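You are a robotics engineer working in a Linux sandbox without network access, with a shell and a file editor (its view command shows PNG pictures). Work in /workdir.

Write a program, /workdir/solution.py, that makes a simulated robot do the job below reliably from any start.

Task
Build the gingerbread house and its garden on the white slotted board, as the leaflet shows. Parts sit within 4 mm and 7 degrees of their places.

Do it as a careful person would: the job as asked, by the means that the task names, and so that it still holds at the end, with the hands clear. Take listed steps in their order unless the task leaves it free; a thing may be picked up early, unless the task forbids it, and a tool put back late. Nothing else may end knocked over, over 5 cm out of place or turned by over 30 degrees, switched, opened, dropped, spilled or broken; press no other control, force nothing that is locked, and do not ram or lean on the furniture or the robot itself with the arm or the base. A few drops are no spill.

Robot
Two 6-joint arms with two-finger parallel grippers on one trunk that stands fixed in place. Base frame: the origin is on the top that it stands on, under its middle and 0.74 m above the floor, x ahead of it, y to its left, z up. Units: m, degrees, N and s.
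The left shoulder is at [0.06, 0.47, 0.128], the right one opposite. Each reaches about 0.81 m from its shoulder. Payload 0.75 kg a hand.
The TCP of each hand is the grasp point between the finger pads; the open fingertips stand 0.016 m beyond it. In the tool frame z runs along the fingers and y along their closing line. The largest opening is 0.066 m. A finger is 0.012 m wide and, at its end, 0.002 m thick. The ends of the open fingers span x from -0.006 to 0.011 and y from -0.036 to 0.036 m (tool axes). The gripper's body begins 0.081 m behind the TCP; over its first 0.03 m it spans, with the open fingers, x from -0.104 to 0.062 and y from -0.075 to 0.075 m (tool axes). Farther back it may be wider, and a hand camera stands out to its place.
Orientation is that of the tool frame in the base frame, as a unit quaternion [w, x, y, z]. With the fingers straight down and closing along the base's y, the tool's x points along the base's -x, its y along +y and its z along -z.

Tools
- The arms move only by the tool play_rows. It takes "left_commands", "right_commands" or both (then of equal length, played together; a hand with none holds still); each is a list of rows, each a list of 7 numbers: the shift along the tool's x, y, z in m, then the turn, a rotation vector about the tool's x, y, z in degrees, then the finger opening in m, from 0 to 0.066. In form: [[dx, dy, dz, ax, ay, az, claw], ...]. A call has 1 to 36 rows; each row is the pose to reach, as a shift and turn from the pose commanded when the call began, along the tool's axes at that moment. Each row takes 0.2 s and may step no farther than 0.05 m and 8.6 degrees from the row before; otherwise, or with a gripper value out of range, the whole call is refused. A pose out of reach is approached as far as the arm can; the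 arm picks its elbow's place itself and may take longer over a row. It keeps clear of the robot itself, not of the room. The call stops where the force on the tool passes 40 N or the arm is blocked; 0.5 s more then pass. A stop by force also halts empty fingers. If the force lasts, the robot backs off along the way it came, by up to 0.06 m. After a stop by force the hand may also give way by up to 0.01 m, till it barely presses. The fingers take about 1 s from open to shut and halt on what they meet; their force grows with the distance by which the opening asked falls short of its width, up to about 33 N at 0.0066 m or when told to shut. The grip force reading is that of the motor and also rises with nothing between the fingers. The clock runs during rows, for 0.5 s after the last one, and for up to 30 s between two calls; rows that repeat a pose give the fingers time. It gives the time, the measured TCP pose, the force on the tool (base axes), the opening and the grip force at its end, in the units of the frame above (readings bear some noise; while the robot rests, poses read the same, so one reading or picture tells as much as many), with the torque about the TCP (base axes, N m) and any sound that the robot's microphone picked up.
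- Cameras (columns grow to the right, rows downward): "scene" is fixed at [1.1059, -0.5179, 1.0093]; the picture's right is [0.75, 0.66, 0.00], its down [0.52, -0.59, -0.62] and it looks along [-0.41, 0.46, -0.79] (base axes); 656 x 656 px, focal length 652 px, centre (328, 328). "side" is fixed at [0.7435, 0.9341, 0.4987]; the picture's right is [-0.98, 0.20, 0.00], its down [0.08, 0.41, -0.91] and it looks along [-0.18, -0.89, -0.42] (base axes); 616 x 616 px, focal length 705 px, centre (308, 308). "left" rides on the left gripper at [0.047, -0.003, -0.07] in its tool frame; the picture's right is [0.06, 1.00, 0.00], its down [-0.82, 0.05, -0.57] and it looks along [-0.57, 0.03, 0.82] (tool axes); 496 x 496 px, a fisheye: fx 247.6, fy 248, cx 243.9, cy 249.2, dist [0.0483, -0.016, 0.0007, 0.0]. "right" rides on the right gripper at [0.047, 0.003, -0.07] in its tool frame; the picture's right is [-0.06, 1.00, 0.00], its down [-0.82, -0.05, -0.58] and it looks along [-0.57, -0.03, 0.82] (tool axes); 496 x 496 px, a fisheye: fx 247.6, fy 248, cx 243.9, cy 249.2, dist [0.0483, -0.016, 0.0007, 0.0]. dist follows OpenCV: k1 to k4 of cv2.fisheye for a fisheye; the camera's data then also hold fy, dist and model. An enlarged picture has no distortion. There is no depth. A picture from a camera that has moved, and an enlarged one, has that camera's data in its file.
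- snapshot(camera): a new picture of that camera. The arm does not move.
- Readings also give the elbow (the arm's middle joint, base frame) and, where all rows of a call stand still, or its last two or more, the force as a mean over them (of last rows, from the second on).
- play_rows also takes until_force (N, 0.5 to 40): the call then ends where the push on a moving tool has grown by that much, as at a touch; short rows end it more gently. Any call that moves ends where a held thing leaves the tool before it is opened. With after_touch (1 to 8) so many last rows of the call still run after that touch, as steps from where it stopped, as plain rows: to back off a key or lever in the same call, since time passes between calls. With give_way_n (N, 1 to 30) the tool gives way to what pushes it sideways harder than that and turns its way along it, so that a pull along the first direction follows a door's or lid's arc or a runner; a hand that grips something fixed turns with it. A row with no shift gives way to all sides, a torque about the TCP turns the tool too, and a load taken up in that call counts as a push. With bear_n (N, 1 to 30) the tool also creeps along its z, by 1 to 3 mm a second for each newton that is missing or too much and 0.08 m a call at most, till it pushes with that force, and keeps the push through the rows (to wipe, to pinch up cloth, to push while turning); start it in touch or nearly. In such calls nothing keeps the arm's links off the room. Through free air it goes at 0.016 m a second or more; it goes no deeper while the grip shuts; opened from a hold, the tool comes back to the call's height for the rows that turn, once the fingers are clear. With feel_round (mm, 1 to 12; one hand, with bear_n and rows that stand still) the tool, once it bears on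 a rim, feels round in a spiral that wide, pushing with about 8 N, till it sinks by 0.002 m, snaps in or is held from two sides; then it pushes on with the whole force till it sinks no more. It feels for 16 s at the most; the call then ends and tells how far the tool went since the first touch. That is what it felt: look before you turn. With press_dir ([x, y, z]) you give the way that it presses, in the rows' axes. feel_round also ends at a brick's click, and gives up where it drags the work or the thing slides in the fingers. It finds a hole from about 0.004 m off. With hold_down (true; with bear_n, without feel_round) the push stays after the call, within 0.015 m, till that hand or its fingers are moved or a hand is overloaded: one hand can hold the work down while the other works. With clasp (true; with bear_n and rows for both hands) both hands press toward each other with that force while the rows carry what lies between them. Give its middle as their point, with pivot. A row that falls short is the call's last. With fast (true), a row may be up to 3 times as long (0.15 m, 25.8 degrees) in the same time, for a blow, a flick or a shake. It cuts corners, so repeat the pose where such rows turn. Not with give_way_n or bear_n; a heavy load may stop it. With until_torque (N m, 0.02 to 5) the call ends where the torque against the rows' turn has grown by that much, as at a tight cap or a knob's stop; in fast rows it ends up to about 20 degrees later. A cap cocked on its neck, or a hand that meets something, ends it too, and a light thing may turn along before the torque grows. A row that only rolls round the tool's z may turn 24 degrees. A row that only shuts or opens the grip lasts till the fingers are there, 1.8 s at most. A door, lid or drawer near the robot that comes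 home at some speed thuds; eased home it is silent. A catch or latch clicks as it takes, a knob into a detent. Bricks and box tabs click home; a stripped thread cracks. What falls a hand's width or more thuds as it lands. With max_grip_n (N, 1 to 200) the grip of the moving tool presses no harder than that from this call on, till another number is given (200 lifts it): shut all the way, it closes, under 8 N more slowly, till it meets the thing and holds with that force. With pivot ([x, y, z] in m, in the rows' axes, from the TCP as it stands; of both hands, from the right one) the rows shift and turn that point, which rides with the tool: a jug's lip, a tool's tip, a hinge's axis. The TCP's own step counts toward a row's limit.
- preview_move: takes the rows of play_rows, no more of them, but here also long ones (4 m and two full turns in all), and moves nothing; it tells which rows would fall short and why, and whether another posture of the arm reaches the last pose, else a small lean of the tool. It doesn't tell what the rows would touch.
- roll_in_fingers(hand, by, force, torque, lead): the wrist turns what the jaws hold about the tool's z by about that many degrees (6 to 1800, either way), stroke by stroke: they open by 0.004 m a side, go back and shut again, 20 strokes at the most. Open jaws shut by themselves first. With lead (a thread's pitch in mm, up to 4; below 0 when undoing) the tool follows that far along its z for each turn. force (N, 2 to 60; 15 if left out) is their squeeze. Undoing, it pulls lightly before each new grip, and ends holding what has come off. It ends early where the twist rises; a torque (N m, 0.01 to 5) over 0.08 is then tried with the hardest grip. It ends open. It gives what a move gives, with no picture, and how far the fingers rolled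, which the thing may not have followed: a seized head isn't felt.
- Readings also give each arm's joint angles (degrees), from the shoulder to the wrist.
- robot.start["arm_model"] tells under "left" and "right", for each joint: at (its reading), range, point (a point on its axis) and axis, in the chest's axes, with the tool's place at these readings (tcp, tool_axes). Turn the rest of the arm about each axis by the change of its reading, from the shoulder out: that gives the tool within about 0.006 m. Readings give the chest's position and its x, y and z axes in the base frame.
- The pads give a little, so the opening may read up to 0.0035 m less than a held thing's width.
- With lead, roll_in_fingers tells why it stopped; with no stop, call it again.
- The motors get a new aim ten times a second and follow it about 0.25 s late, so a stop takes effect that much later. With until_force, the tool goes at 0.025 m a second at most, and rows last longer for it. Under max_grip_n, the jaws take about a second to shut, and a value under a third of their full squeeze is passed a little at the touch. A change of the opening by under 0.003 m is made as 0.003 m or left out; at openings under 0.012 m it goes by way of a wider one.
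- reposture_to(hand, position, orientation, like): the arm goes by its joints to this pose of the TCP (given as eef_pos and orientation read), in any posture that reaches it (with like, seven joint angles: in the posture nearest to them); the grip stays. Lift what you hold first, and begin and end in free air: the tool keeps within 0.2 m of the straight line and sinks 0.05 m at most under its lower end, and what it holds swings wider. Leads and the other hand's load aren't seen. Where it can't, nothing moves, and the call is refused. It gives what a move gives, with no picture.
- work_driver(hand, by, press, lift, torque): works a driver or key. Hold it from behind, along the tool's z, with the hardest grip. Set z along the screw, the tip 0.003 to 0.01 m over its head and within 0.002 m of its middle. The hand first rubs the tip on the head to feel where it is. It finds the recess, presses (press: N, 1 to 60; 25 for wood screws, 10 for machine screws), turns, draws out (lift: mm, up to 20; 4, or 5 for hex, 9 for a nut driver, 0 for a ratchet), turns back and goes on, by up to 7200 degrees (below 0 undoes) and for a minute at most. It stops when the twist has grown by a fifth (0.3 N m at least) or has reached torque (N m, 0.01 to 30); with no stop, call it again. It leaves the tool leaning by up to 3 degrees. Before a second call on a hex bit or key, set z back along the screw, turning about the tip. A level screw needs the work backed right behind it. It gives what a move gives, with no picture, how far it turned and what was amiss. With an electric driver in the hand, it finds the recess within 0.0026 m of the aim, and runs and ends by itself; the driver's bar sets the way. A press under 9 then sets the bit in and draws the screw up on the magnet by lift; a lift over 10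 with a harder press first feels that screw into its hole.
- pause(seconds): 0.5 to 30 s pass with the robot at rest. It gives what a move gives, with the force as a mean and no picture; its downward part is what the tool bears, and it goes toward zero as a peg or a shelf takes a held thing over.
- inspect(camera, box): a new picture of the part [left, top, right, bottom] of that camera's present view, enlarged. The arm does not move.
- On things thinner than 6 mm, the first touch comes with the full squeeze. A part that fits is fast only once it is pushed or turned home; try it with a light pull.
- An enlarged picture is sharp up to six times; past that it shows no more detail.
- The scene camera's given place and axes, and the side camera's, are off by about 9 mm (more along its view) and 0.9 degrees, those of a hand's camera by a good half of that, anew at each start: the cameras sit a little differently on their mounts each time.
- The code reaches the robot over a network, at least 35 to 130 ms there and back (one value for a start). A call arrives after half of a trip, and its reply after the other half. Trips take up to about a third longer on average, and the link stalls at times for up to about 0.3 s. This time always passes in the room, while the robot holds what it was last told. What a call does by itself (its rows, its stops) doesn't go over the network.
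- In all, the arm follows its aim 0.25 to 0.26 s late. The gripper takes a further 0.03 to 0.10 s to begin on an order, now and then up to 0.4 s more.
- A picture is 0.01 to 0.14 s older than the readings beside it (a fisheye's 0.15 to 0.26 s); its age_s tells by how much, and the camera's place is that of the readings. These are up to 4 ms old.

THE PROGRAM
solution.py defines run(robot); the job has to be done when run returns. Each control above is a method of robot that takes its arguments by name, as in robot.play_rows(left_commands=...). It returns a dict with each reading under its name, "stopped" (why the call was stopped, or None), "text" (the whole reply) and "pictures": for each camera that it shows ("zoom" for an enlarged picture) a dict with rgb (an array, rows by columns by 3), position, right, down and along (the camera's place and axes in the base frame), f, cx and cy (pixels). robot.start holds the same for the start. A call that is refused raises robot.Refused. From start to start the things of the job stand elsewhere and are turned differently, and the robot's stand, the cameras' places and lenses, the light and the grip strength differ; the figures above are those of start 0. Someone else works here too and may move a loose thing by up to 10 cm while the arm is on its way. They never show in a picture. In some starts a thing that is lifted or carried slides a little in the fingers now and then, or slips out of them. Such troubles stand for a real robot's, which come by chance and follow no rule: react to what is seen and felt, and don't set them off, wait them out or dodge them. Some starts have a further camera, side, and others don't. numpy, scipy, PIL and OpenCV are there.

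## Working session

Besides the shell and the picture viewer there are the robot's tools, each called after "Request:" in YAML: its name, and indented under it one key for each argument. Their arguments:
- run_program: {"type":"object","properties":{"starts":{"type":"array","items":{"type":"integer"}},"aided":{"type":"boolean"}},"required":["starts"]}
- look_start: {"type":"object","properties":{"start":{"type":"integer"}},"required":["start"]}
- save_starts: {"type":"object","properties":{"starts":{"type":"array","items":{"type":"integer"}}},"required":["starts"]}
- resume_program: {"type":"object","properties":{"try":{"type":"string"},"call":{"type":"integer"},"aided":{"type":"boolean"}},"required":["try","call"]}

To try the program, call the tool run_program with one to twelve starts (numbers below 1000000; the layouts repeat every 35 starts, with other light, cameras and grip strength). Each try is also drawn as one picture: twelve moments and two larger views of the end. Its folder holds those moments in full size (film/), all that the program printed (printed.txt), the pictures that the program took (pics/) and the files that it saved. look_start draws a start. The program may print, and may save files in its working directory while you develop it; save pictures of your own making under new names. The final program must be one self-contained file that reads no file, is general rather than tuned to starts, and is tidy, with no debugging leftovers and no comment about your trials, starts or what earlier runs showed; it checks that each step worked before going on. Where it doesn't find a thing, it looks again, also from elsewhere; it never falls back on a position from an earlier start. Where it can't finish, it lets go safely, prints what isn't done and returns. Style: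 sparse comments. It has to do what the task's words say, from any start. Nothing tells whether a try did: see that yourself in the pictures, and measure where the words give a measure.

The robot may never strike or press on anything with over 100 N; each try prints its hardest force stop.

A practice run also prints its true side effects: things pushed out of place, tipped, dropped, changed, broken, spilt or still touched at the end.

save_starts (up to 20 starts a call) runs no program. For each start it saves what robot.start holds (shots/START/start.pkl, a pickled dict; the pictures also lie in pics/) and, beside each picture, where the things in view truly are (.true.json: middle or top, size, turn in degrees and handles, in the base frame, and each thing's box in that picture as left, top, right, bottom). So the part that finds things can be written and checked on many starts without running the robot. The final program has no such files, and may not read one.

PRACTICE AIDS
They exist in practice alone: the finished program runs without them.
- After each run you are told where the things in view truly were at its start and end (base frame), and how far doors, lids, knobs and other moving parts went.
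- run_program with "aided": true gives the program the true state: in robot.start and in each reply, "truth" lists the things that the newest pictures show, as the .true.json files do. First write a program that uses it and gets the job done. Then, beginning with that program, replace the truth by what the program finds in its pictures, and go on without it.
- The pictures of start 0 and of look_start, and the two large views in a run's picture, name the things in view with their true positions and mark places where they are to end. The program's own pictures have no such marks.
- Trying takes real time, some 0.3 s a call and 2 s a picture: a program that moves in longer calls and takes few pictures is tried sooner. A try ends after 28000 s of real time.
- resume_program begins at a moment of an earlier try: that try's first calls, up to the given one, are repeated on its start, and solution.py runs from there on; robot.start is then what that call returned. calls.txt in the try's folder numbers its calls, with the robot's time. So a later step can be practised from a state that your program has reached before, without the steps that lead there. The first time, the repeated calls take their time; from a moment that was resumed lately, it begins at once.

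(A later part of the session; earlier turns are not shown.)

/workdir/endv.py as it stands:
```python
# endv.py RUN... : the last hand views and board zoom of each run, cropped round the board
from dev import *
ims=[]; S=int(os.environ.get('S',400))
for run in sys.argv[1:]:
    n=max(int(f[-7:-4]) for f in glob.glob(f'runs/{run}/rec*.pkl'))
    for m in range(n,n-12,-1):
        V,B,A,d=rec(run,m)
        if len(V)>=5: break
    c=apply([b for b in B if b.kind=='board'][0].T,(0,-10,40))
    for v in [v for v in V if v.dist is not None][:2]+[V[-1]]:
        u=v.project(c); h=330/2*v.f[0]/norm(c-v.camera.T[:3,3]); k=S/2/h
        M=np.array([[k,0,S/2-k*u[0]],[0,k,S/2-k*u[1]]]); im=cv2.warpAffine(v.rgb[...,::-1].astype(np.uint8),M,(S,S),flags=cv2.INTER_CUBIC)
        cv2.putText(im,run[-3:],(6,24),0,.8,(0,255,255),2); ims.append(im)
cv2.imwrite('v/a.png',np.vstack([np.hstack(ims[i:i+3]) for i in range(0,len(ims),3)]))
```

```bash
cd /workdir && cat src/f_world.py
```

```text
# ---------------------------------------------------------------- the table and what is on it

class World:
    """Keeps track of all things, and moves the arms among them."""

    def __init__(self, robot):
        self.robot, self.things, self.lost, self.table = robot, [], [], Body('table', np.eye(4))
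        self.rng, self.setbacks, self.lanes = np.random.default_rng(0), 0, []
        self.arms = {name: Arm(robot, name) for name in ('right', 'left')}
        self.scene = Body('camera', camera_pose(robot.start['pictures']['scene']))
        self.scene.doubt(6, 6, 9, .7, .7, .7)
        self.whole = View(robot.start['pictures']['scene'], self.scene)

    def named(self, *kinds):
        return [b for b in self.things if b.kind in kinds]

    def others(self, *bodies):
        return [b for b in self.things if b not in bodies]

    def whim(self, count):
        """Random costs that lead to other plans after a setback."""
        return self.rng.random(count) * min(self.setbacks, 3)

    def shade(self):
        return [b for arm in self.arms.values() for b in arm.fingers + arm.palm[1:] + arm.links]

    def overview(self):
        picture = self.robot.snapshot(camera='scene')['pictures']['scene']
        return View(picture, self.scene, [body.frozen() for body in self.shade()])

    def glance(self, arm):
        return arm.view(self.shade())

    def zoom(self, point, size):
        side = self.whole.size.min()
        half = np.clip(size * self.whole.f[0] / norm(point - self.scene.T[:3, 3]), side / 6, side - 2) / 2
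        u = np.clip(self.whole.project(point), half + 1, self.whole.size - half - 1)
        corners = [int(v) for v in (*(u - int(half)), *(u + int(half)))]
        picture = self.robot.inspect(camera='scene', box=corners)['pictures']['zoom']
        return View(picture, self.scene, [body.frozen() for body in self.shade()])

    def riders(self, body):
        return [b for b in self.things if body in b.line()]

    def track(self, fit):
        """Follows the bases that the fixed camera shows a little away from their places; tells if there were any."""
        views, moved = [v for v in fit.views if v.camera is self.scene], False
        for base in self.named(*BASES) if views else ():
            group = self.riders(base)
            share = fit.share(*group, views=views)
            if fit.seen(*group, views=views) > 80 and share < .56:
                trial = Fit(views, group, {base: spread(18, 18, 0, 0, 0, 4)}, self.things).search().refine()
                log('  track', base.kind, share, trial.share(*group), tw(inv(trial.start[0]) @ base.T))  #D
                if trial.share(*group) > max(share + .15, .5):
                    base.cov, moved = trial.covariance(base) + spread(1, 1, 0, 0, 0, .3), True
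                else:
                    trial.undo()
        return moved

    def observe(self, views, *subjects, again=False):
        """Fits the arms, the bases and the subjects to these pictures, searching more widely for what fits badly."""
        arms = [a for a in self.arms.values() if any(v.camera is a.camera for v in views) or a.held in subjects]
        tools = {a.tool: a.uncertainty() for a in arms}
        steady = {body: body.cov + spread(.3, .3, 0, 0, 0, .06) for body in self.named(*BASES)}
        own = {body: steady.get(body, body.cov + spread(.2, .2, .2, .2, .2, .2)) for body in subjects}
        if any(v.camera is self.scene for v in views):
            steady[self.scene] = self.scene.cov + spread(.2, .2, .2, .005, .005, .005)
        shown = [b for b in self.things if b.kind != 'leaflet' and (b in subjects or b.parent not in tools)]
        fixed = [b for b in shown if not set(b.line()) & set(subjects)]

        @functools.lru_cache(None)
        def fitted(wider, looser):
            free = {**steady, **{b: cov * wider for b, cov in tools.items()}, **{b: cov * looser for b, cov in own.items()}}
            fit = Fit(views, shown, free, self.things)
            fit.search([b for b in free if b not in subjects], fixed)
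            for body in subjects:
                fit.search([body], self.riders(body))
                if body.shape.ball:
                    fit.aim(body, .25 * looser ** .3)
            fit.refine().undo()
            return fit

        def widen(merit, enough, toll):
            tried = {}
            for factor in (1, 5, 20):
                tried[factor] = merit(factor) - toll * len(tried)
                if merit(factor) > enough:
                    break
            return max(tried, key=tried.get)

        def ground(fit):
            return fit.agreement(*fixed if fit.seen(*fixed) > 60 else shown)

        if not again and self.track(fitted(1, 1)):
            return self.observe(views, *subjects, again=True)
        wider = widen(lambda k: ground(fitted(k, 1)), .55, .05) if tools else 1
        looser = widen(lambda k: min([fitted(wider, k).agreement(*self.riders(b)) for b in subjects] + [1]), .52, .12)
        fit = fitted(wider, looser)
        fit.set(fit.x)
        fit.sound = min(fit.share(*shown), ground(fit)) > .42
        log('  observe', ''.join('h' if v.camera is not self.scene else 's' for v in views), 'share %.2f' % fit.share(*fit.shown), int(fit.seen(*shown)), *['ground', ground(fit), 'wider', wider, looser, fitted.cache_info().currsize] * (fitted.cache_info().currsize > 1),  #D
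            *['| %s %.2f/%d %s' % (b.kind, fit.agreement(b), fit.seen(b), tw(inv(r) @ b.rel)) for b, r in zip(fit.free, fit.start) if b in subjects or apart(r, b.rel)[0] > 2],  #D
            'rec', record(self, views, fit))  #D
        if not fit.sound:
            fit.undo()
            return fit
        for body, rel in zip(fit.free, fit.start):
            if body in subjects and fit.share(*self.riders(body)) < .3:
                body.rel = rel
            else:
                body.cov = fit.covariance(body)
        for arm in arms:
            arm.error_cov *= wider
            arm.learn(arm.tool.cov)
        return fit

    def tell_sides(self, chimney, views):
        """Turns the chimney's model by a quarter if its notch shows on the other sides."""
        support = []
        for _ in range(2):
            fit = Fit(views, [chimney], {chimney: spread(1, 1, 1, 2, 2, 2)}, self.things, spacing=1.5).refine()
            fit.undo()
            support.append(fit.count([chimney])[2])
            chimney.rel = chimney.rel @ turn(2, np.pi / 2)
        chimney.rel = chimney.rel @ turn(2, np.pi / 2 if support[1] > support[0] else np.pi)
        log('  sides', support)  #D

    def travel(self, arm, goal, opening=None):
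        """Brings the arm to a posture by a free way."""
        opening = arm.opening if opening is None else opening
        way = route(arm, goal, self.others(arm.held), arm.width if arm.held else max(opening, arm.width))
        arm.follow(arm.timed(way, 26. if arm.held else 34.), opening)
        if not arm.in_step and room(arm, arm.q[None], self.others(arm.held), arm.width, 20, arm.held)[0] > 12:
            arm.resync()

    def disengage(self, arm):
        """Draws the hand straight out of a tight spot, upward if it holds something."""
        heights = (0, 25, 50, 85)
        poses = np.array([shift(z=h) @ arm.tool.T if arm.held else arm.tool.T @ shift(z=-.6 * h) for h in heights])
        q = arm.joints(poses)
        free = np.where(np.isfinite(strain(q, rad(4))), room(arm, q, self.others(arm.held), arm.width, 6, arm.held), -9)
        if free.argmax():
            arm.relax()
            arm.move(poses[free.argmax()])

    def withdraw(self, arm):
        rest = rad([35 * arm.side, -12, 100, 0, 85, 0])
        if np.abs(arm.q - rest).max() > rad(5):
            self.travel(arm, rest)

    def peer(self, arm, point, earlier=(), distance=300):
        """A picture of this point from the hand, from another side than the earlier pictures."""
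        tool = np.array([turn(2, a) @ turn(1, t) @ DOWN for a in rad(np.arange(0, 360, 20)) for t in rad([-35, -20, -5, 10, 25])] * 2)
        camera = tool @ arm.camera.rel
        sight = camera[:, :3, :3] @ [0, -.4, .917]
        eye = point - sight * np.repeat([distance, 1.25 * distance], len(tool) // 2)[:, None]
        tool[:, :3, 3] = eye - camera[:, :3, 3]
        q = arm.joints(tool)
        cost = strain(q) + .3 * norm(q - arm.q, axis=1) + 3 * (1 + sight[:, 2])
        for view in earlier:
            cost += 8 * np.maximum(unit(eye - point) @ unit(view.camera.T[:3, 3] - point) - .7, 0)
        for i in np.argsort(cost)[:np.isfinite(cost).sum()]:
            if room(arm, q[i:i + 1], self.others(arm.held), 66, 40, arm.held)[0] > 35:
                self.travel(arm, q[i], None if arm.held else 66)
                view = self.glance(arm)
                return [view.freeze()] if self.observe([view]).sound else []
        return []

    def nearest(self, point):
        return min(self.arms.values(), key=lambda arm: norm(arm.base[:2, 3] - point[:2]))

    def locate(self, base, group, views):
        """Looks all over the table for a base and what stands on it, and tells whether it was found."""
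        known, best = self.others(*group), (.45, base.T)
        for T, _ in propose(base.kind, views, known, 3):
            for a in (0, np.pi)[:1 + (base.kind == 'board')]:
                base.T = T @ turn(2, a)
                fit = Fit(views, group, {base: spread(6, 6, 8, 1, 1, 2)}, known + group).search().refine()
                best = max(best, (fit.share(*group), shift(*base.T[:2, 3]) @ turn(2, yaw_of(base.T))), key=lambda b: b[0])
        base.T = best[1]
        base.doubt(8, 8, 0, 0, 0, 2)
        log('base', base.kind, best[0], tw(base.T))  #D
        return best[0] > .45

    def find_base(self, kind, views):
        base = Body(kind, np.eye(4))
        group = [base] + [Body(k, S, base) for k, S in RACK_SEATS.get(kind, ()) if k in TAB]
        if not self.named(kind) and self.locate(base, group, views):
            self.things += group

    def seats(self, base, kind):
        """The free places on a base that take this kind."""
        places = [S for k, S in RACK_SEATS.get(base.kind, STEPS) if k == kind or base.kind != 'board' and {k, kind} <= {*LOLLIPOPS}]
        return [S for S in places if all(apart(base.T @ S, b.T)[0] > 9 for b in self.things if b.parent is base)]

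    def lodge(self, part):
        """Rests the part on the table if it lies about that low, or lets it ride on a base if that alone bears it."""
        part.attach(None)
        lowest = apply(part.T, part.shape.corners)[:, 2].min()
        for base in self.named(*BASES):
            if np.all(np.abs(apply(inv(base.T), part.centre)[:2]) < base.shape.high[:2] - 5) and lowest > 2.8:
                part.attach(base)
        if part.shape.ball:
            lowest = apply(part.T, part.shape.ball[0])[2] - BALL
        if part.parent is None and lowest < 4:
            part.T = shift(z=-lowest) @ part.T

    def loosen(self, part):
        """Allows for how a part at rest may lean in its slot or have stirred."""
        if part.kind in TAB and part.T[2, 2] > .9:
            part.doubt(.7, .6, .4, 4, .7, .7, frame=part.T @ shift(z=5))
        else:
            middle = part.shape.ball[0] if part.shape.ball else part.shape.centre
            part.doubt(2, 2, .7, 3, 3, 4, frame=shift(*apply(part.T, middle)))

    def find(self, kind, views):
        def judged(T, known):
            part = Body(kind, T)
            self.loosen(part)
            if known:
                Fit(views, [part], {part: part.cov}, self.things + [part]).search().refine()
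            for _ in range(2 - known):
                fit = Fit(views, [part], {part: spread(2, 2, 2, 4, 4, 4)}, self.things + [part]).refine()
            part.cov = fit.covariance(part)
            quality, aloft = colour_match(part, views, self.things), gaps(part.shape, part.T[None], self.things)[0]
            log('   ', kind, fit.share(part), quality, fit.seen(part), part.centre, np.degrees(np.arccos(part.T[2, 2] * .99999)), aloft, level=2)  #D
            doubts = .1 * max(aloft - 4, 0) + .3 * (sum(fit.seen(part, views=[v]) > 5 for v in views) < 2)
            return fit.count([part])[1] / (fit.seen(part) + 15) + min(quality, .5) - doubts, part

        homes = [base.T @ S for base in self.named(*BASES) for S in self.seats(base, kind)]
        merit, part = max([judged(T, True) for T in homes + [b.T for b in self.lost if b.kind == kind]], key=lambda m: m[0])
        if merit < 1.1:
            merit, part = max([(merit, part)] + [judged(T, False) for T, _ in propose(kind, views, self.things)], key=lambda m: m[0])
        log('find', kind, merit, tw(part.T), np.degrees(np.arccos(part.T[2, 2] * .99999)))  #D
        if merit > .75:
            found = min([b for b in self.lost if b.kind == kind], key=lambda b: norm(b.centre - part.centre))
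            found.T, found.cov = part.T, part.cov
            self.regain(found)

    def seek(self, point, parts, tries):
        """Looks for these lost parts near a point, from more and more sides."""
        arm, views = self.nearest(point), []
        for k in range(tries):
            kinds = [b.kind for b in parts if b in self.lost]
            if not kinds:
                break
            aside = 110 * (k > 1) * np.array([np.cos(2.4 * k), np.sin(2.4 * k), 0])
            views += self.peer(arm, point * [1, 1, 0] + aside, views)
            if k:
                near = views + [self.zoom(point, 430)]
                for kind in kinds:
                    self.find(kind, near)
                log('  seek', point, [b.kind for b in self.lost], 'rec', record(self, near))  #D
        if views:
            self.withdraw(arm)

    def hunt(self, parts):
        """Seeks lost parts where they were last, where the fixed camera shows their colour, and round each base."""
        parts, visited = list(parts), []

        def visit(point, wanted):
            if all(norm((point - p)[:2]) > 60 for p in visited):
                visited.append(point)
                self.seek(point, wanted, 2)

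        for part in parts:
            if part in self.lost:
                visit(part.centre, [b for b in parts if norm(b.centre - part.centre) < 250])
        for part in parts:
            for T, quality in propose(part.kind, [self.overview()], self.things) if part in self.lost else ():
                log('  glimpse', part.kind, quality, apply(T, part.shape.centre))  #D
                if part in self.lost and quality > .15:
                    visit(apply(T, part.shape.centre), [part])
        for part in parts:
            self.seek(part.centre, [part], 5)
        for base in self.named(*BASES):
            visit(base.centre, parts)

    def lose(self, part):
        if part in self.things:
            part.attach(None)
            self.things.remove(part)
            self.lost.append(part)

    def regain(self, part):
        self.lost.remove(part)
        self.things.append(part)
        self.lodge(part)

    def audit(self, closer=()):
        """Looks the table over, and takes what is not in its place as lost."""
        views = [self.overview()]
        fit = self.observe(views)
        for base in self.named(*BASES):
            if fit.share(*self.riders(base)) < .55:
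                base.doubt(20, 20, 0, 0, 0, 4)
                if self.observe(views, base).share(*self.riders(base)) < .5:
                    self.locate(base, self.riders(base), views)
        views += [*closer] + [self.zoom(b.centre + 15 * UP, 2.7 * b.shape.radius) for b in self.named(*BASES)]
        fit = self.observe(views)
        for part in fit.shown:
            held = any(arm.held is part for arm in self.arms.values())
            if part.kind not in BASES and not held and fit.seen(part) > 15 and fit.agreement(part) < .35:
                rel = part.rel
                self.loosen(part)
                share = self.observe(views, part).share(part)
                log('  audit', part.kind, fit.agreement(part), fit.seen(part), share, colour_match(part, views, self.others(part)))  #D
                if share < .5 or apart(rel, part.rel)[0] > 6:
                    part.rel = rel
                    if fit.share(part) < .35 and colour_match(part, views, self.others(part)) < .15:
                        self.lose(part)

    def survey(self):
        """Clears the view, and finds the board, the racks, the leaflet and the loose parts."""
        for arm in self.arms.values():
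            arm.resync()
            arm.follow(arm.timed([arm.q, np.r_[rad(35 * arm.side), arm.q[1:]]], 34.))
            self.withdraw(arm)
            for waist in (0, 20, 50, None):
                if arm.calibrate():
                    break
                if waist is None:
                    raise Failed('the fingertips are not to be seen')
                self.travel(arm, np.r_[rad(waist * arm.side), arm.q[1:]])
        views, given = [self.overview()], self.scene.T
        for kind in BASES[::-1]:
            self.find_base(kind, views)
        self.observe(views)
        self.find_base('leaflet', views)
        for kind, arm in itertools.product(BASES, self.arms.values()):
            if not self.named(kind):
                self.find_base(kind, [self.overview()] + self.peer(arm, np.array([500, 200 * arm.side, 0]), distance=400))
                self.withdraw(arm)
        if len(self.named(*BASES)) < 3:
            raise Failed('the board or a rack is not to be found')
        views += [self.zoom(b.centre + 15 * UP, 2.5 * b.shape.radius) for b in self.named(*BASES)]
        self.scene.doubt(2, 2, 2, .1, .1, .1)
        for body in self.named(*BASES):
            body.doubt(2, 2, 0, 0, 0, .5)
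        self.observe(views)
        # The pictures leave a shift and turn of everything over the table open; the camera's given pose settles it.
        weights = 1 / np.r_[5, 5, 8, rad([.5, .5, .5])]
        x, y, yaw = -np.linalg.lstsq(adjoint(inv(given))[:, [0, 1, 5]] * weights[:, None], to_twist(inv(given) @ self.scene.T) * weights, rcond=None)[0]
        for body in self.named(*BASES, 'leaflet') + [self.scene]:
            body.T = shift(x, y) @ turn(2, yaw) @ body.T
        self.lost = [Body(kind, self.named('house rack')[0].T @ shift(30)) for kind in ('roof', 'roof', 'chimney')]
        self.lost += [Body(kind, self.named('garden rack')[0].T) for kind in LOLLIPOPS]
        self.hunt(self.lost)
```

```bash
cd /workdir && cat src/d_arm.py && cat t45.py && cat t44.py
```

```text
# ---------------------------------------------------------------- arms

UPPER, FORE, HAND, CRANK = 305.85, 300.06, 199.72, rad(11.22)
LOWEST, HIGHEST = rad([-100, -80, 31, -150, 14, -170]), rad([100, 66, 150, 150, 120, 170])
STIFFNESS = np.array([183, 304, 416, 70, 94, 30])
DOWN = np.diag([-1., 1, -1, 1])


class Interrupted(Exception):
    """Something went otherwise than planned; the step has to be looked at and planned again."""


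class Missing(Interrupted):
    """A part is not where it was thought to be."""

    def __str__(self):
        return 'the %s is not where it should be' % self.args[0].kind


class Awkward(Interrupted):
    """A part has to be put down and taken anew."""


class Failed(Exception):
    """The job cannot be finished."""


def chain(q, upper=UPPER, fore=FORE):
    """The upper arm, forearm, wrist and tool as seen from the shoulder."""
    q = np.moveaxis(q, -1, 0)
    shoulder = turn(2, q[0]) @ turn(1, q[1] + CRANK)
    elbow = shoulder @ shift(z=upper) @ turn(1, q[2] - CRANK)
    wrist = elbow @ shift(z=fore) @ turn(2, q[3]) @ turn(1, q[4])
    return shoulder, elbow, wrist, wrist @ turn(2, q[5]) @ shift(z=HAND)


def solve(T, upper=UPPER, fore=FORE):
    x, y, z = np.moveaxis(T[..., :3, 3] - HAND * T[..., :3, 2], -1, 0)
    waist = np.arctan2(y, x)
    bend = np.arccos(np.clip((x * x + y * y + z * z - upper ** 2 - fore ** 2) / (2 * upper * fore), -1, 1))
    pitch = np.arctan2(np.hypot(x, y), z) - np.arctan2(fore * np.sin(bend), upper + fore * np.cos(bend))
    M = inv(turn(2, waist) @ turn(1, pitch + bend)) @ T
    return np.stack([waist, pitch - CRANK, bend + CRANK, np.arctan2(M[..., 1, 2], M[..., 0, 2]),
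                     np.arccos(np.clip(M[..., 2, 2], -1, 1)), np.arctan2(M[..., 2, 1], -M[..., 2, 0])], -1)


def strain(q, slack=0.):
    """The cost of a posture: it grows near the joints' limits and is infinite beyond them."""
    room = np.minimum(q - LOWEST, HIGHEST - q)
    cost = np.sum(np.clip(1 - room / rad([20, 20, 30, 70, 25, 15]), 0, 1) ** 2, -1) * 3
    return np.where(room.min(-1) < -slack, np.inf, cost)


def torques(q, force=np.zeros(3)):
    """What the arm's weight asks of each joint (kg m), and what a force at the pads does (N m)."""
    shoulder, elbow, wrist, tool = chain(q)
    axes = np.array([UP, shoulder[:3, 1], elbow[:3, 1], elbow[:3, 2], wrist[:3, 1], wrist[:3, 2]])
    points = np.array([T[:3, 3] for T in (shoulder, shoulder, elbow, wrist, wrist, wrist)])
    levers = [np.cross(axes, p - points) / 1000 for p in (elbow[:3, 3], wrist[:3, 3], *apply(tool, [(-10, 0, -110), PAD]))]
    weight = sum(-m * lever[:, 2] * (np.arange(6) < n) for m, lever, n in zip((.6, .4, .7), levers, (2, 3, 6)))
    return weight, levers[3] @ force


class Arm:
    """One arm. It learns where its tool truly is, and how far its soft joints trail their commands."""

    def __init__(self, robot, name):
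        self.robot, self.name, self.side = robot, name, 1 if name == 'left' else -1
        self.base = shift(60, 470 * self.side, 128)
        # Errors of the joints' zeros, the base's place and tilt, the two long links and the tool's pose.
        self.error = np.zeros(19)
        self.error_cov = np.diag(np.r_[rad([1.5, 1.2, 1.2, 3, 3, 3]), 16, 16, 5, rad([.2, .2]), 2.5, 2.5,
                                       5, 5, 5, rad([.3, .3, .3])] ** 2)
        # For each joint: sag per torque, friction, friction per torque, and what these leave unexplained here.
        self.lag = rad([[0, 1.85, 1.6, 8, 6, 0], [.3, .22, .33, .13, .08, .3], [0, .8, .6, 0, 0, 0], [0] * 6]).T
        self.lag_cov = np.array([np.diag(s ** 2) for s in rad(
            [[0, .2, .3, 2, 2, 0], [.06, .12, .1, .04, .04, .06], [0, .25, .2, 0, 0, 0], [.05] * 6]).T])
        self.way, self.held, self.q = np.zeros(6), None, None
        self.tool = Body('tool', np.eye(4))
        self.fingers = [Body('finger', np.eye(4), self.tool, shape) for shape in FINGERS]
        self.palm = [Body('palm', np.eye(4), self.tool, shape) for shape in PALM]
        self.links = [Body('link', np.eye(4), None, shape) for shape in LINKS]
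        for body in self.palm + self.links + self.fingers:
            body.margin = 1.5 if body in self.fingers else 6.
        self.read(robot.start)
        self.opening = min(self.width, 66.)
        self.camera = Body('camera', camera_pose(robot.start['pictures'][name]), self.tool)
        self.resume(sagging=True)

    def poses(self, q, e=None):
        e = self.error if e is None else e
        base = self.base @ from_twist(np.r_[e[6:11], 0])
        upper, fore, _, tool = chain(q + e[:6], UPPER + e[11], FORE + e[12])
        return base @ upper, base @ fore, base @ tool @ from_twist(e[13:])

    def joints(self, T):
        """The joint readings at which the tool truly is at T."""
        e = self.error
        base = self.base @ from_twist(np.r_[e[6:11], 0])
        return solve(inv(base) @ T @ inv(from_twist(e[13:])), UPPER + e[11], FORE + e[12]) - e[:6]

    def locate(self, q):
        if self.q is not None:
            moved = min(norm((q - self.q) * [500, 500, 400, 200, 200, 100]) / 200, 1)
            self.error_cov[13:, 13:] += moved * spread(.4, .4, .4, .1, .1, .1)
        self.q = q
        self.links[0].T, self.links[1].T, self.tool.T = self.poses(q)

    def read(self, reply):
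        self.reply = reply
        w, *xyz = reply[self.name + '_orientation']
        T = shift(*np.array(reply[self.name + '_eef_pos']) * 1000)
        T[:3, :3] = Rotation.from_quat([*xyz, w]).as_matrix()
        self.locate(solve(inv(self.base) @ T))
        self.width = reply[self.name + '_grip_width'] * 1000
        for finger, side in zip(self.fingers, (1, -1)):
            finger.rel = shift(y=side * self.width / 2)

    def jacobian(self):
        steps = np.sqrt(np.diag(self.error_cov)) * .1
        I = inv(self.poses(self.q)[2])
        return np.array([to_twist(I @ self.poses(self.q, self.error + d)[2]) for d in np.diag(steps)]).T / steps

    def uncertainty(self):
        J = self.jacobian()
        return J @ self.error_cov @ J.T + spread(.2, .2, .2, .06, .06, .06)

    def learn(self, cov):
        """Takes in the tool's pose as a fit has left it."""
        prior = self.uncertainty()
        gain = self.error_cov @ self.jacobian().T @ np.linalg.inv(prior)
        seen = self.tool.T
        for _ in range(2):
            self.error += gain @ to_twist(inv(self.poses(self.q)[2]) @ seen)
        self.error_cov -= gain @ (prior - cov) @ gain.T
        self.locate(self.q)

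    @staticmethod
    def terms(q, way):
        weight = torques(q)[0]
        return np.c_[weight, -way, -way * np.abs(weight), np.ones(6)]

    def resume(self, sagging=False):
        """Guesses the commanded pose from the readings."""
        self.command = self.base @ chain(self.q - sagging * np.sum(self.lag * self.terms(self.q, 0 * self.way), 1))[3]
        self.aim, self.in_step = self.q, False

    def resync(self):
        x, y, z, w = Rotation.from_matrix(self.command[:3, :3]).as_quat()
        try:
            self.read(self.robot.reposture_to(hand=self.name, position=(self.command[:3, 3] / 1000).tolist(),
                                              orientation=[float(v) for v in (w, x, y, z)],
                                              like=list(self.reply[self.name + '_joint angles'])))
            self.in_step = True
        except self.robot.Refused as refusal:
            log('resync refused', refusal)  #D
            pass

    def send(self, commands, openings, **options):
        rows, last = [], self.command
        for T, opening in zip(commands, openings):
            far, turned = apart(last, T)
            n = int(max(far / 48, turned / rad(8.4))) + 1
            rows += [(blend(last, T, (i + 1) / n), opening) for i in range(n)]
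            last = T
        for first in range(0, len(rows), 36):
            part, I = rows[first:first + 36], inv(self.command)
            numbers = [np.r_[to_twist(I @ T) / [1000, 1000, 1000, DEG, DEG, DEG], np.clip(opening / 1000, 0, .066)].tolist()
                       for T, opening in part]
            self.read(self.robot.play_rows(**{self.name + '_commands': numbers}, **options))
            self.command, self.opening = part[-1]
            if self.reply['stopped']:
                log('STOPPED', self.reply['text'])  #D
                self.resume()
                raise Interrupted(self.reply['stopped'])

    def follow(self, path, opening=None, touching=False, force=np.zeros(3)):
        """Plays postures, one a row, leading each joint by its sag, its friction and the force it is to exert."""
        last, slid, commands = self.aim if touching else self.q, np.zeros(6), []
        for q in path:
            moving = np.abs(q - last) > rad(.04)
            way = np.where(moving, np.sign(q - last), self.way)
            slid = slid * (way == self.way) + moving * np.abs(q - last)
            last, self.way = np.where(moving, q, last), way
            terms = self.terms(q, way)
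            commands.append(q - np.sum(self.lag * terms, 1) + torques(q, force)[1] / STIFFNESS)
        self.aim, start = path[-1], self.q
        openings = np.broadcast_to(self.opening if opening is None else opening, len(path))
        self.send(self.base @ chain(np.array(commands))[3], openings)
        if not touching and self.in_step:
            log('LAG', self.name, *np.degrees(np.r_[start, path[-1], commands[-1], self.q, slid]).round(3).astype(str), *self.way, self.held is not None, level=3)  #D
            self.lag_cov[:, 3, 3] += rad(.015) ** 2 + rad(.05) ** 2 * np.minimum(np.abs(self.q - start) / rad(10), 1)
            lever = np.einsum('jab,jb->ja', self.lag_cov, terms)
            noise = rad([.1, .15, .3, .15, .25, .2]) * np.where(slid > rad(.4), 1, 4)
            gain = lever / (np.sum(lever * terms, 1) + noise ** 2)[:, None]
            self.lag += gain * np.clip(self.q - path[-1], -rad(.8), rad(.8))[:, None]
            self.lag_cov -= gain[:, :, None] * lever[:, None]
        log('  follow', len(path), 'dq', np.degrees(self.q - path[-1]), 'way', self.way.astype(int), 'dp', self.tool.T[:3, 3] - self.poses(path[-1])[2][:3, 3], 'F', self.reply[self.name + '_wrist_force'], level=2)  #D

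    def timed(self, postures, pace):
        """Rows along these postures, easing in and out; pace is the longest step in mm."""
        postures = np.array(postures)
        fine = np.vstack([np.linspace(a, b, 12, endpoint=False) for a, b in zip(postures, postures[1:])] + [postures[-1:]])
        T = self.poses(fine)[2]
        steps = inv(T[:-1]) @ T[1:]
        turned = np.arccos(np.clip((np.trace(steps, axis1=1, axis2=2) - 2) / 2, -1, 1))
        along = np.r_[0, np.cumsum(np.maximum(norm(steps[:, :3, 3], axis=1), turned * 270))] / pace
        n = int(along[-1] + 2)
        speed = np.minimum(np.minimum(np.arange(1, n + 1), np.arange(n, 0, -1) - .4) / 2, 1)
        marks = np.r_[np.cumsum(speed) / speed.sum(), 1] * along[-1]
        return np.array([np.interp(marks, along, joint) for joint in fine.T]).T

    def straight(self, start, poses):
        """Postures along straight lines from a posture through these poses."""
        path = [self.poses(start)[2]]
        for T in poses:
            last, n = path[-1], int(apart(path[-1], T)[0] / 12) + 1
            path += [blend(last, T, (i + 1) / n) for i in range(n)]
        q = self.joints(np.array(path))
        q[:, 5] = np.unwrap(np.r_[self.q[5], q[:, 5]])[1:]
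        if np.any((q < LOWEST - rad(5)) | (q > HIGHEST + rad(4.5))):
            raise Interrupted('out of reach')
        return q

    def move(self, *poses, pace=10., touching=False, **options):
        self.follow(self.timed(self.straight(self.aim if touching else self.q, poses), pace), touching=touching, **options)

    def carry(self, *poses, **options):
        """Moves the held thing through these poses."""
        self.move(*[T @ inv(self.held.rel) for T in poses], **options)

    def relax(self):
        """Takes the strain out of the joints where they stand."""
        self.way = np.zeros(6)
        self.aim = self.q
        self.follow([self.q], touching=True)

    def grip(self, opening, **options):
        self.send([self.command], [opening], **options)

    def view(self, shade=()):
        return View(self.robot.snapshot(camera=self.name)['pictures'][self.name], self.camera, shade)

    def calibrate(self):
        """Finds the camera's true place on the hand from the fingertips, which stand out by moving between two pictures."""
        shots = []
        for opening in (14, 66):
            self.grip(opening)
            shots.append((self.view(), [Body('finger', f.T, self.tool, shape) for f, shape in zip(self.fingers, TIPS)]))
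        for (view, _), (other, _) in (shots, shots[::-1]):
            view.maps = {(DARK, 0): np.clip((other.tone - view.tone).mean(2) / 8 - .5, 0, 1)}
        given = self.camera.rel
        for offset in sorted(itertools.product((0, -8, 8), repeat=3), key=norm):
            self.camera.rel, cov, shares = shift(*offset) @ given, spread(4, 4, 4, .4, .4, .4), []
            for view, tips in (shots[1], *shots):
                free = {self.camera: cov, **{tip: spread(0, .4, 0, 0, 0, 0) for tip in tips}}
                fit = Fit([view], tips, free, tips).search().refine()
                cov, found = fit.covariance(self.camera) + spread(1.5, 1.5, 1.5, .1, .1, .1), self.camera.rel
                shares.append(fit.share(*tips))
                fit.undo()
                self.camera.rel = found
            log('calibrate', self.name, np.array(shares), self.camera.rel[:3, 3])  #D
            if min(shares[1:]) > .85:
                return True
        self.camera.rel = given
        return False
# roof offsets round the board's pushes
from dev import *
import re
for run in sys.argv[1:]:
    L=open(f'runs/{run}/log.txt').read().split('\n')
    k=[i for i,l in enumerate(L) if 'CHECKPOINT step8' in l]
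    if not k: continue
    L=L[k[0]:]; out=[]; want=True
    for l in L:
        m=re.search(r"PUSH board .* \('(\w+)', array\(\[(.*?)\]\), array\(\[(.*?)\]\), array\(\[(.*?)\]",l)
        if m:
            r=Rotation.from_rotvec(np.radians(eval(m[3]))).as_matrix(); s=np.array(eval(m[4]))
            out.append('| %s%d t%d,%d r%d'%(m[1][0],norm(s),np.degrees(np.arcsin(-r[0,2])),np.degrees(np.arcsin(-r[1,2])),np.degrees(np.arctan2(r[1,0],r[0,0])))); want=True
        m=re.search(r'observe (\w*s\w*) .*rec (\d+)',l)
        if m and (want or m[1]=='shhsss'):
            V,B,A,d=rec(run,int(m[2]))
            for b,p in zip(B,d['parents']):
                if p>=0: b.attach(B[p])
            R=sorted([b for b in B if b.kind=='roof'],key=lambda r:r.rel[0,3])
            f=Fit(V,R+[b for b in B if b.kind in('wall','ridge')],{r:spread(4,.5,.3,.3,.3,.5) for r in R},B).search().refine()
            o=[(r.rel[1,3]-35) if f.seen(r)>60 and f.share(r)>.5 else np.nan for r in R]
            if np.isfinite(o).all(): out.append('(%.1f %.1f)'%tuple(o)); want=False
    print(run[-3:],' '.join(out),flush=True)
# roof offsets over time
from dev import *
import re
run=sys.argv[1]; L=open(f'runs/{run}/log.txt').read().split('\n'); L=L[next(i for i,l in enumerate(L) if 'step6' in l):]
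last=''; out=[]
for l in L:
    m=re.search(r'(RESULT|PUSH|ASIDE) (\D+?) [\[\d]',l)
    if m: last=m[1][0]+' '+m[2]; out.append('| '+last)
    m=re.search(r'observe (\w*s\w*) .*rec (\d+)',l)
    if m:
        V,B,A,d=rec(run,int(m[2]))
        for b,p in zip(B,d['parents']):
            if p>=0: b.attach(B[p])
        board=[b for b in B if b.kind=='board'][0]; R=sorted([b for b in B if b.kind=='roof'],key=lambda r:r.rel[0,3])
        f=Fit(V,R+[b for b in B if b.kind in('wall','ridge')],{r:spread(4,.5,.3,.3,.3,.5) for r in R},B).search().refine()
        o=[(r.rel[1,3]-35) if f.seen(r)>60 and f.share(r)>.5 else np.nan for r in R]
        if np.isfinite(o).any(): out.append('%s:(%.1f %.1f)'%(m[2],*o))
print(' '.join(out).replace('nan','-'))
```

```bash
cd /workdir && cat src/e_plan.py && S=700 python3 endv.py 022_start202 022_start201 && ls runs/023_start202 runs/023_start202/film
```

```text
# ---------------------------------------------------------------- keeping clear

def clearance(shape, poses, others, cap, table=True):
    """The least distance, up to cap, between a shape at each of these poses and the others or the table."""
    least = np.minimum(apply(poses, shape.corners)[..., 2].min(1), cap) if table else np.full(len(poses), float(cap))
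    for other in others:
        rel = inv(other.T) @ poses
        near = np.flatnonzero(other.shape.distance(apply(rel, shape.centre[None])[:, 0]) < shape.radius + cap)
        if len(near):
            reach = shape.distance(apply(inv(rel[near]), other.shape.centre[None])[:, 0])
            near = near[reach < other.shape.radius + cap]
        if len(near):
            least[near] = np.min([least[near], other.shape.distance(apply(rel[near], shape.cloud)).min(1),
                                  shape.distance(apply(inv(rel[near]), other.shape.cloud)).min(1)], 0)
    return least


def room(arm, q, others, opening, cap, load=None, table=True):
    """The clearance of the arm and its load at each posture, beyond what its coarser parts need anyway."""
    upper, fore, tool = arm.poses(q)
    items = [(f, tool @ shift(y=s * opening / 2), 0) for f, s in zip(FINGERS, (1, -1))]
    items += [(shape, tool, 3) for shape in PALM] + [(LINKS[0], upper, 10), (LINKS[1], fore, 10)]
    items += [(load.shape, tool @ load.rel, 0)] if load else []
    return np.min([clearance(shape, poses, others, cap + need, table) - need for shape, poses, need in items], 0)


def raised(arm, q, height):
    """The posture with the tool that much higher, drawn towards the shoulder as far as need be."""
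    T = arm.poses(q)[2]
    inward = unit((arm.base[:3, 3] - T[:3, 3]) * [1, 1, 0])
    options = arm.joints(np.array([shift(*(inward * d + UP * height)) @ T for d in (0, 25, 50, 80, 120)]))
    options[:, 5] = np.clip(q[5] + wrap(options[:, 5] - q[5]), LOWEST[5] + .01, HIGHEST[5] - .01)
    cost = np.minimum(strain(options), 99) + np.arange(5) * .7
    return options[cost.argmin()] if cost.min() < 99 else q - [0, height / 500, 0, 0, 0, 0]


def route(arm, goal, others, opening):
    """Postures that lead to the goal well clear of everything."""
    def backed(q):
        p = arm.joints(arm.poses(q)[2] @ shift(z=-35))
        return p if np.isfinite(strain(p)) and abs(p[5] - q[5]) < 1 else q

    def ways():
        for first, last in (([arm.q], [goal]), ([arm.q, backed(arm.q)], [backed(goal), goal])):
            yield first + last
            ends = first[-1], last[0]
            heights = [arm.poses(q)[2][2, 3] for q in ends]
            for top in (0, 35, 70, 110, 160, 220):
                a, b = (raised(arm, q, max(heights) + top - z) for q, z in zip(ends, heights))
                yield first + [a, b] + last
            yield first + [a, np.r_[a[0], b[1:]], b] + last
            yield first + [a, np.r_[b[0], a[1:]], b] + last

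    best = (-np.inf, None)
    for way in ways():
        q = np.vstack([arm.q, arm.timed(way, 14.)])
        free = room(arm, q, others, opening, 22, arm.held)
        gone = np.r_[0, np.cumsum(norm(np.diff(arm.poses(q)[2][:, :3, 3], axis=0), axis=1))]
        need = np.minimum(20, np.minimum(free[0] - 2 + .2 * gone, free[-1] - 2 + .2 * (gone[-1] - gone)))
        if np.all(free > np.minimum(need - 1, 1)):
            best = max(best, ((free - need).min(), way), key=lambda b: b[0])
        if best[0] >= 0:
            break
    log('  route', len(best[1] or ()), best[0], level=2)  #D
    if best[1] is None:
        raise Interrupted('no free way')
    return best[1]


# ---------------------------------------------------------------- grasps

def pinch(point, frame, tilt):
    """The tool with its pads at a point: it closes along the frame's y and leans about that axis."""
    return shift(*point) @ frame @ turn(1, rad(tilt)) @ DOWN @ shift(*-PAD)


def symmetries(kind):
    return turn(2, rad(np.arange(0, 360, 15 if kind in LOLLIPOPS else 180)))


@functools.lru_cache(None)
def grasps(kind):
    """The ways to hold a thing: the tool's poses in its frame, the widths gripped and the costs."""
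    shape, rows, one, across = SHAPES[kind], [], np.eye(4), turn(2, rad(90))
    if kind in LOLLIPOPS:
        for t, a, b, depth in itertools.product(range(10, 121, 10), (0, -22, 22, -42, 42, -62, 62), (0, 180), (2, -2, -5)):
            tool = pinch((0, 0, STICK), one, t) @ about(PAD, turn(2, rad(a + b))) @ shift(z=depth)
            # The stick must not hide behind the ball from the hand's camera.
            shown = np.degrees(np.arccos(-tool[2, :3] @ SIGHT))
            cost = (t / 60) ** 2 + (a / 25) ** 2 + (max(42 - shown, 0) / 10) ** 2 + (max(shown - 75, 0) / 40) ** 2
            if shown > 28 and (t > 50 or depth == 2 and abs(a) < 50):
                rows.append((tool, 2 * BALL, cost + (2 - depth) ** 2 / 2.5))
    elif kind == 'roof':
        rows = [(pinch((0, 0, 15), turn(2, rad(a)), t), 22, (t / 35) ** 2)
                for a in range(0, 180, 15) for t in range(-50, 51, 10)]
    elif kind == 'chimney':
        rows = [(pinch((0, 0, z), F, t), 23, (t / 60) ** 2 + abs(z - 21) / 6)
                for F in (one, across) for z in (18, 21, 24) for t in range(-150, 151, 10)]
        rows += [(pinch((0, 0, 16.5), turn(0, rad(a)), t), 33, 10) for a in (90, -90) for t in range(0, 180, 10)]
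    elif kind == 'door':
        rows = [(pinch((0, y, z), across, t), 28, (t / 45) ** 2 + abs(y) / 3 + abs(z - 38) / 12)
                for y in (-1.5, 0, 1.5) for z in (32, 38, 42) for t in range(-60, 61, 6)]
    else:
        ring = np.array([(x, 0, z) for x, z in arc(1, 0, 0, 345)])
        liked = min(shape.high[2] - 14, 50)
        places = (-17, 17) if kind == 'pointed tree' else range(-42, 43, 6)
        for x, z in itertools.product(places, np.arange(shape.high[2] - 6, 22, -5)):
            cover = np.mean(shape.distance(np.vstack([ring * r + (x, 0, z) for r in (2, 4, 6)])) < 0)
            rows += [(pinch((x, 0, z), one, t), 8, (t / 35) ** 2 + (x / 16) ** 2 + ((z - liked) / 20) ** 2 + 8 * (1 - cover))
                     for t in range(-50, 51, 10) if cover > .7]
    return [np.array(column) for column in zip(*rows)]


def astray(part, T):
    """How far a part's middle is from where it would be at this pose, and by what angle it is turned from it."""
    if part.shape.ball:
        return norm(apply(part.T, part.shape.ball[0]) - apply(T, part.shape.ball[0])), np.arccos(part.T[:3, 2] @ T[:3, 2] * .9999) / 2
    trace = np.trace(inv(T) @ part.T @ symmetries(part.kind), axis1=1, axis2=2).max()
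    return norm(part.centre - apply(T, part.shape.centre)), np.arccos(min(trace / 2 - 1, 1))


def gape(width):
    return np.minimum(np.maximum(width + 12, 26), 66)


EXTREMES = np.array(box(5, 14, (15,)) + box((-14, 26), 75, (-73,)) + box((-104, 66), 10, (-90,)) + box(30, 30, (-215,)))


class Stance:
    """The cost of having the hand on a part with each grasp at each of some poses; clearance is checked on demand."""

    def __init__(self, arm, kind, poses, others, lift=40, wanted=True):
        self.arm, self.others, self.lift = arm, others, lift
        self.tools, self.widths, _ = grasps(kind)
        self.poses = (poses[:, None] @ symmetries(kind)).reshape(-1, 4, 4)
        self.cost = np.full((len(self.tools), len(self.poses)), np.inf)
        lowest = functools.reduce(np.minimum, (self.tools @ np.r_[p, 1] @ self.poses[:, 2].T for p in EXTREMES))
        pairs = np.argwhere((lowest > 1.5) & np.reshape(wanted, (-1, 1)))
        for chunk in np.array_split(pairs, len(pairs) // 3000 + 1):
            q = self.postures(*chunk.T)
            self.cost[tuple(chunk.T)] = strain(q).max(1) + 20 * (np.ptp(q[..., 5], axis=1) > 3)
        self.unchecked, self.bias = np.isfinite(self.cost), 0.

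    def postures(self, rows, columns):
        T = self.poses[columns] @ self.tools[rows]
        return self.arm.joints(np.stack([T, T @ shift(z=-18), T @ shift(z=-45), shift(z=self.lift) @ T], 1))

    def check(self, rows, columns, haste=.12):
        """Adds the cost of narrowness to these entries and tells if the first had it already. The rest grow dearer."""
        fresh = self.unchecked[rows, columns]
        for width in np.unique(self.widths[rows[fresh]]):
            i = fresh & (self.widths[rows] == width)
            q = self.postures(rows[i], columns[i])[:, :3]
            free = room(self.arm, q.reshape(-1, 6), self.others, gape(width), 9).reshape(-1, 3).min(1)
            self.cost[rows[i], columns[i]] += np.where(free < 1, np.inf, ((9 - free) / 3.5) ** 2) - self.bias
        self.unchecked[rows, columns] = False
        self.cost += haste * self.unchecked
        self.bias += haste
        return not fresh[0]

    def by_grasp(self):
        for _ in range(16):
            self.check(np.arange(len(self.cost)), self.cost.argmin(1))
        return np.where(self.unchecked, np.inf, self.cost).min(1)

    def by_pose(self, costs, count):
        """For each of the given poses, the least cost of taking the part there."""
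        for _ in range(12):
            total = (self.cost.T + costs).reshape(count, -1)
            self.check(*np.divmod(total.argmin(1) + np.arange(count) * total.shape[1], len(costs))[::-1])
        return (np.where(self.unchecked, np.inf, self.cost).T + costs).reshape(count, -1).min(1)


def choose(costs, *stances):
    """The grasp that suits all these stances best: its cost, its index, and the pose chosen in each."""
    for _ in range(150):
        total = costs + sum(s.cost.min(1) for s in stances)
        rows = np.argsort(total)[:min(24, np.isfinite(total).sum())]
        if not len(rows):
            break
        if all([s.check(rows, s.cost[rows].argmin(1), .05) for s in stances]):
            return (total[rows[0]], rows[0], *[s.cost[rows[0]].argmin() for s in stances])
    return (np.inf,) + (0,) * (1 + len(stances))
runs/023_start202:
calls.txt
film
film.png
log.txt
pics
printed.txt
rec001.pkl
rec002.pkl
rec003.pkl
rec004.pkl
rec005.pkl
rec006.pkl
rec007.pkl
rec008.pkl
rec009.pkl
rec010.pkl
rec011.pkl
rec012.pkl
rec013.pkl
rec014.pkl
rec015.pkl
rec016.pkl
rec017.pkl
rec018.pkl
rec019.pkl
rec020.pkl
rec021.pkl
rec022.pkl
rec023.pkl
rec024.pkl
rec025.pkl
rec026.pkl
rec027.pkl
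rec028.pkl
rec029.pkl
rec030.pkl
rec031.pkl
rec032.pkl
rec033.pkl
rec034.pkl
rec035.pkl
rec036.pkl
rec037.pkl
rec038.pkl
rec039.pkl
rec040.pkl
rec041.pkl
solution.py

runs/023_start202/film:
00_0s.png
01_109s.png
02_185s.png
03_370s.png
04_588s.png
05_763s.png
06_807s.png
07_885s.png
08_942s.png
09_1017s.png
10_1057s.png
11_1087s.png
```

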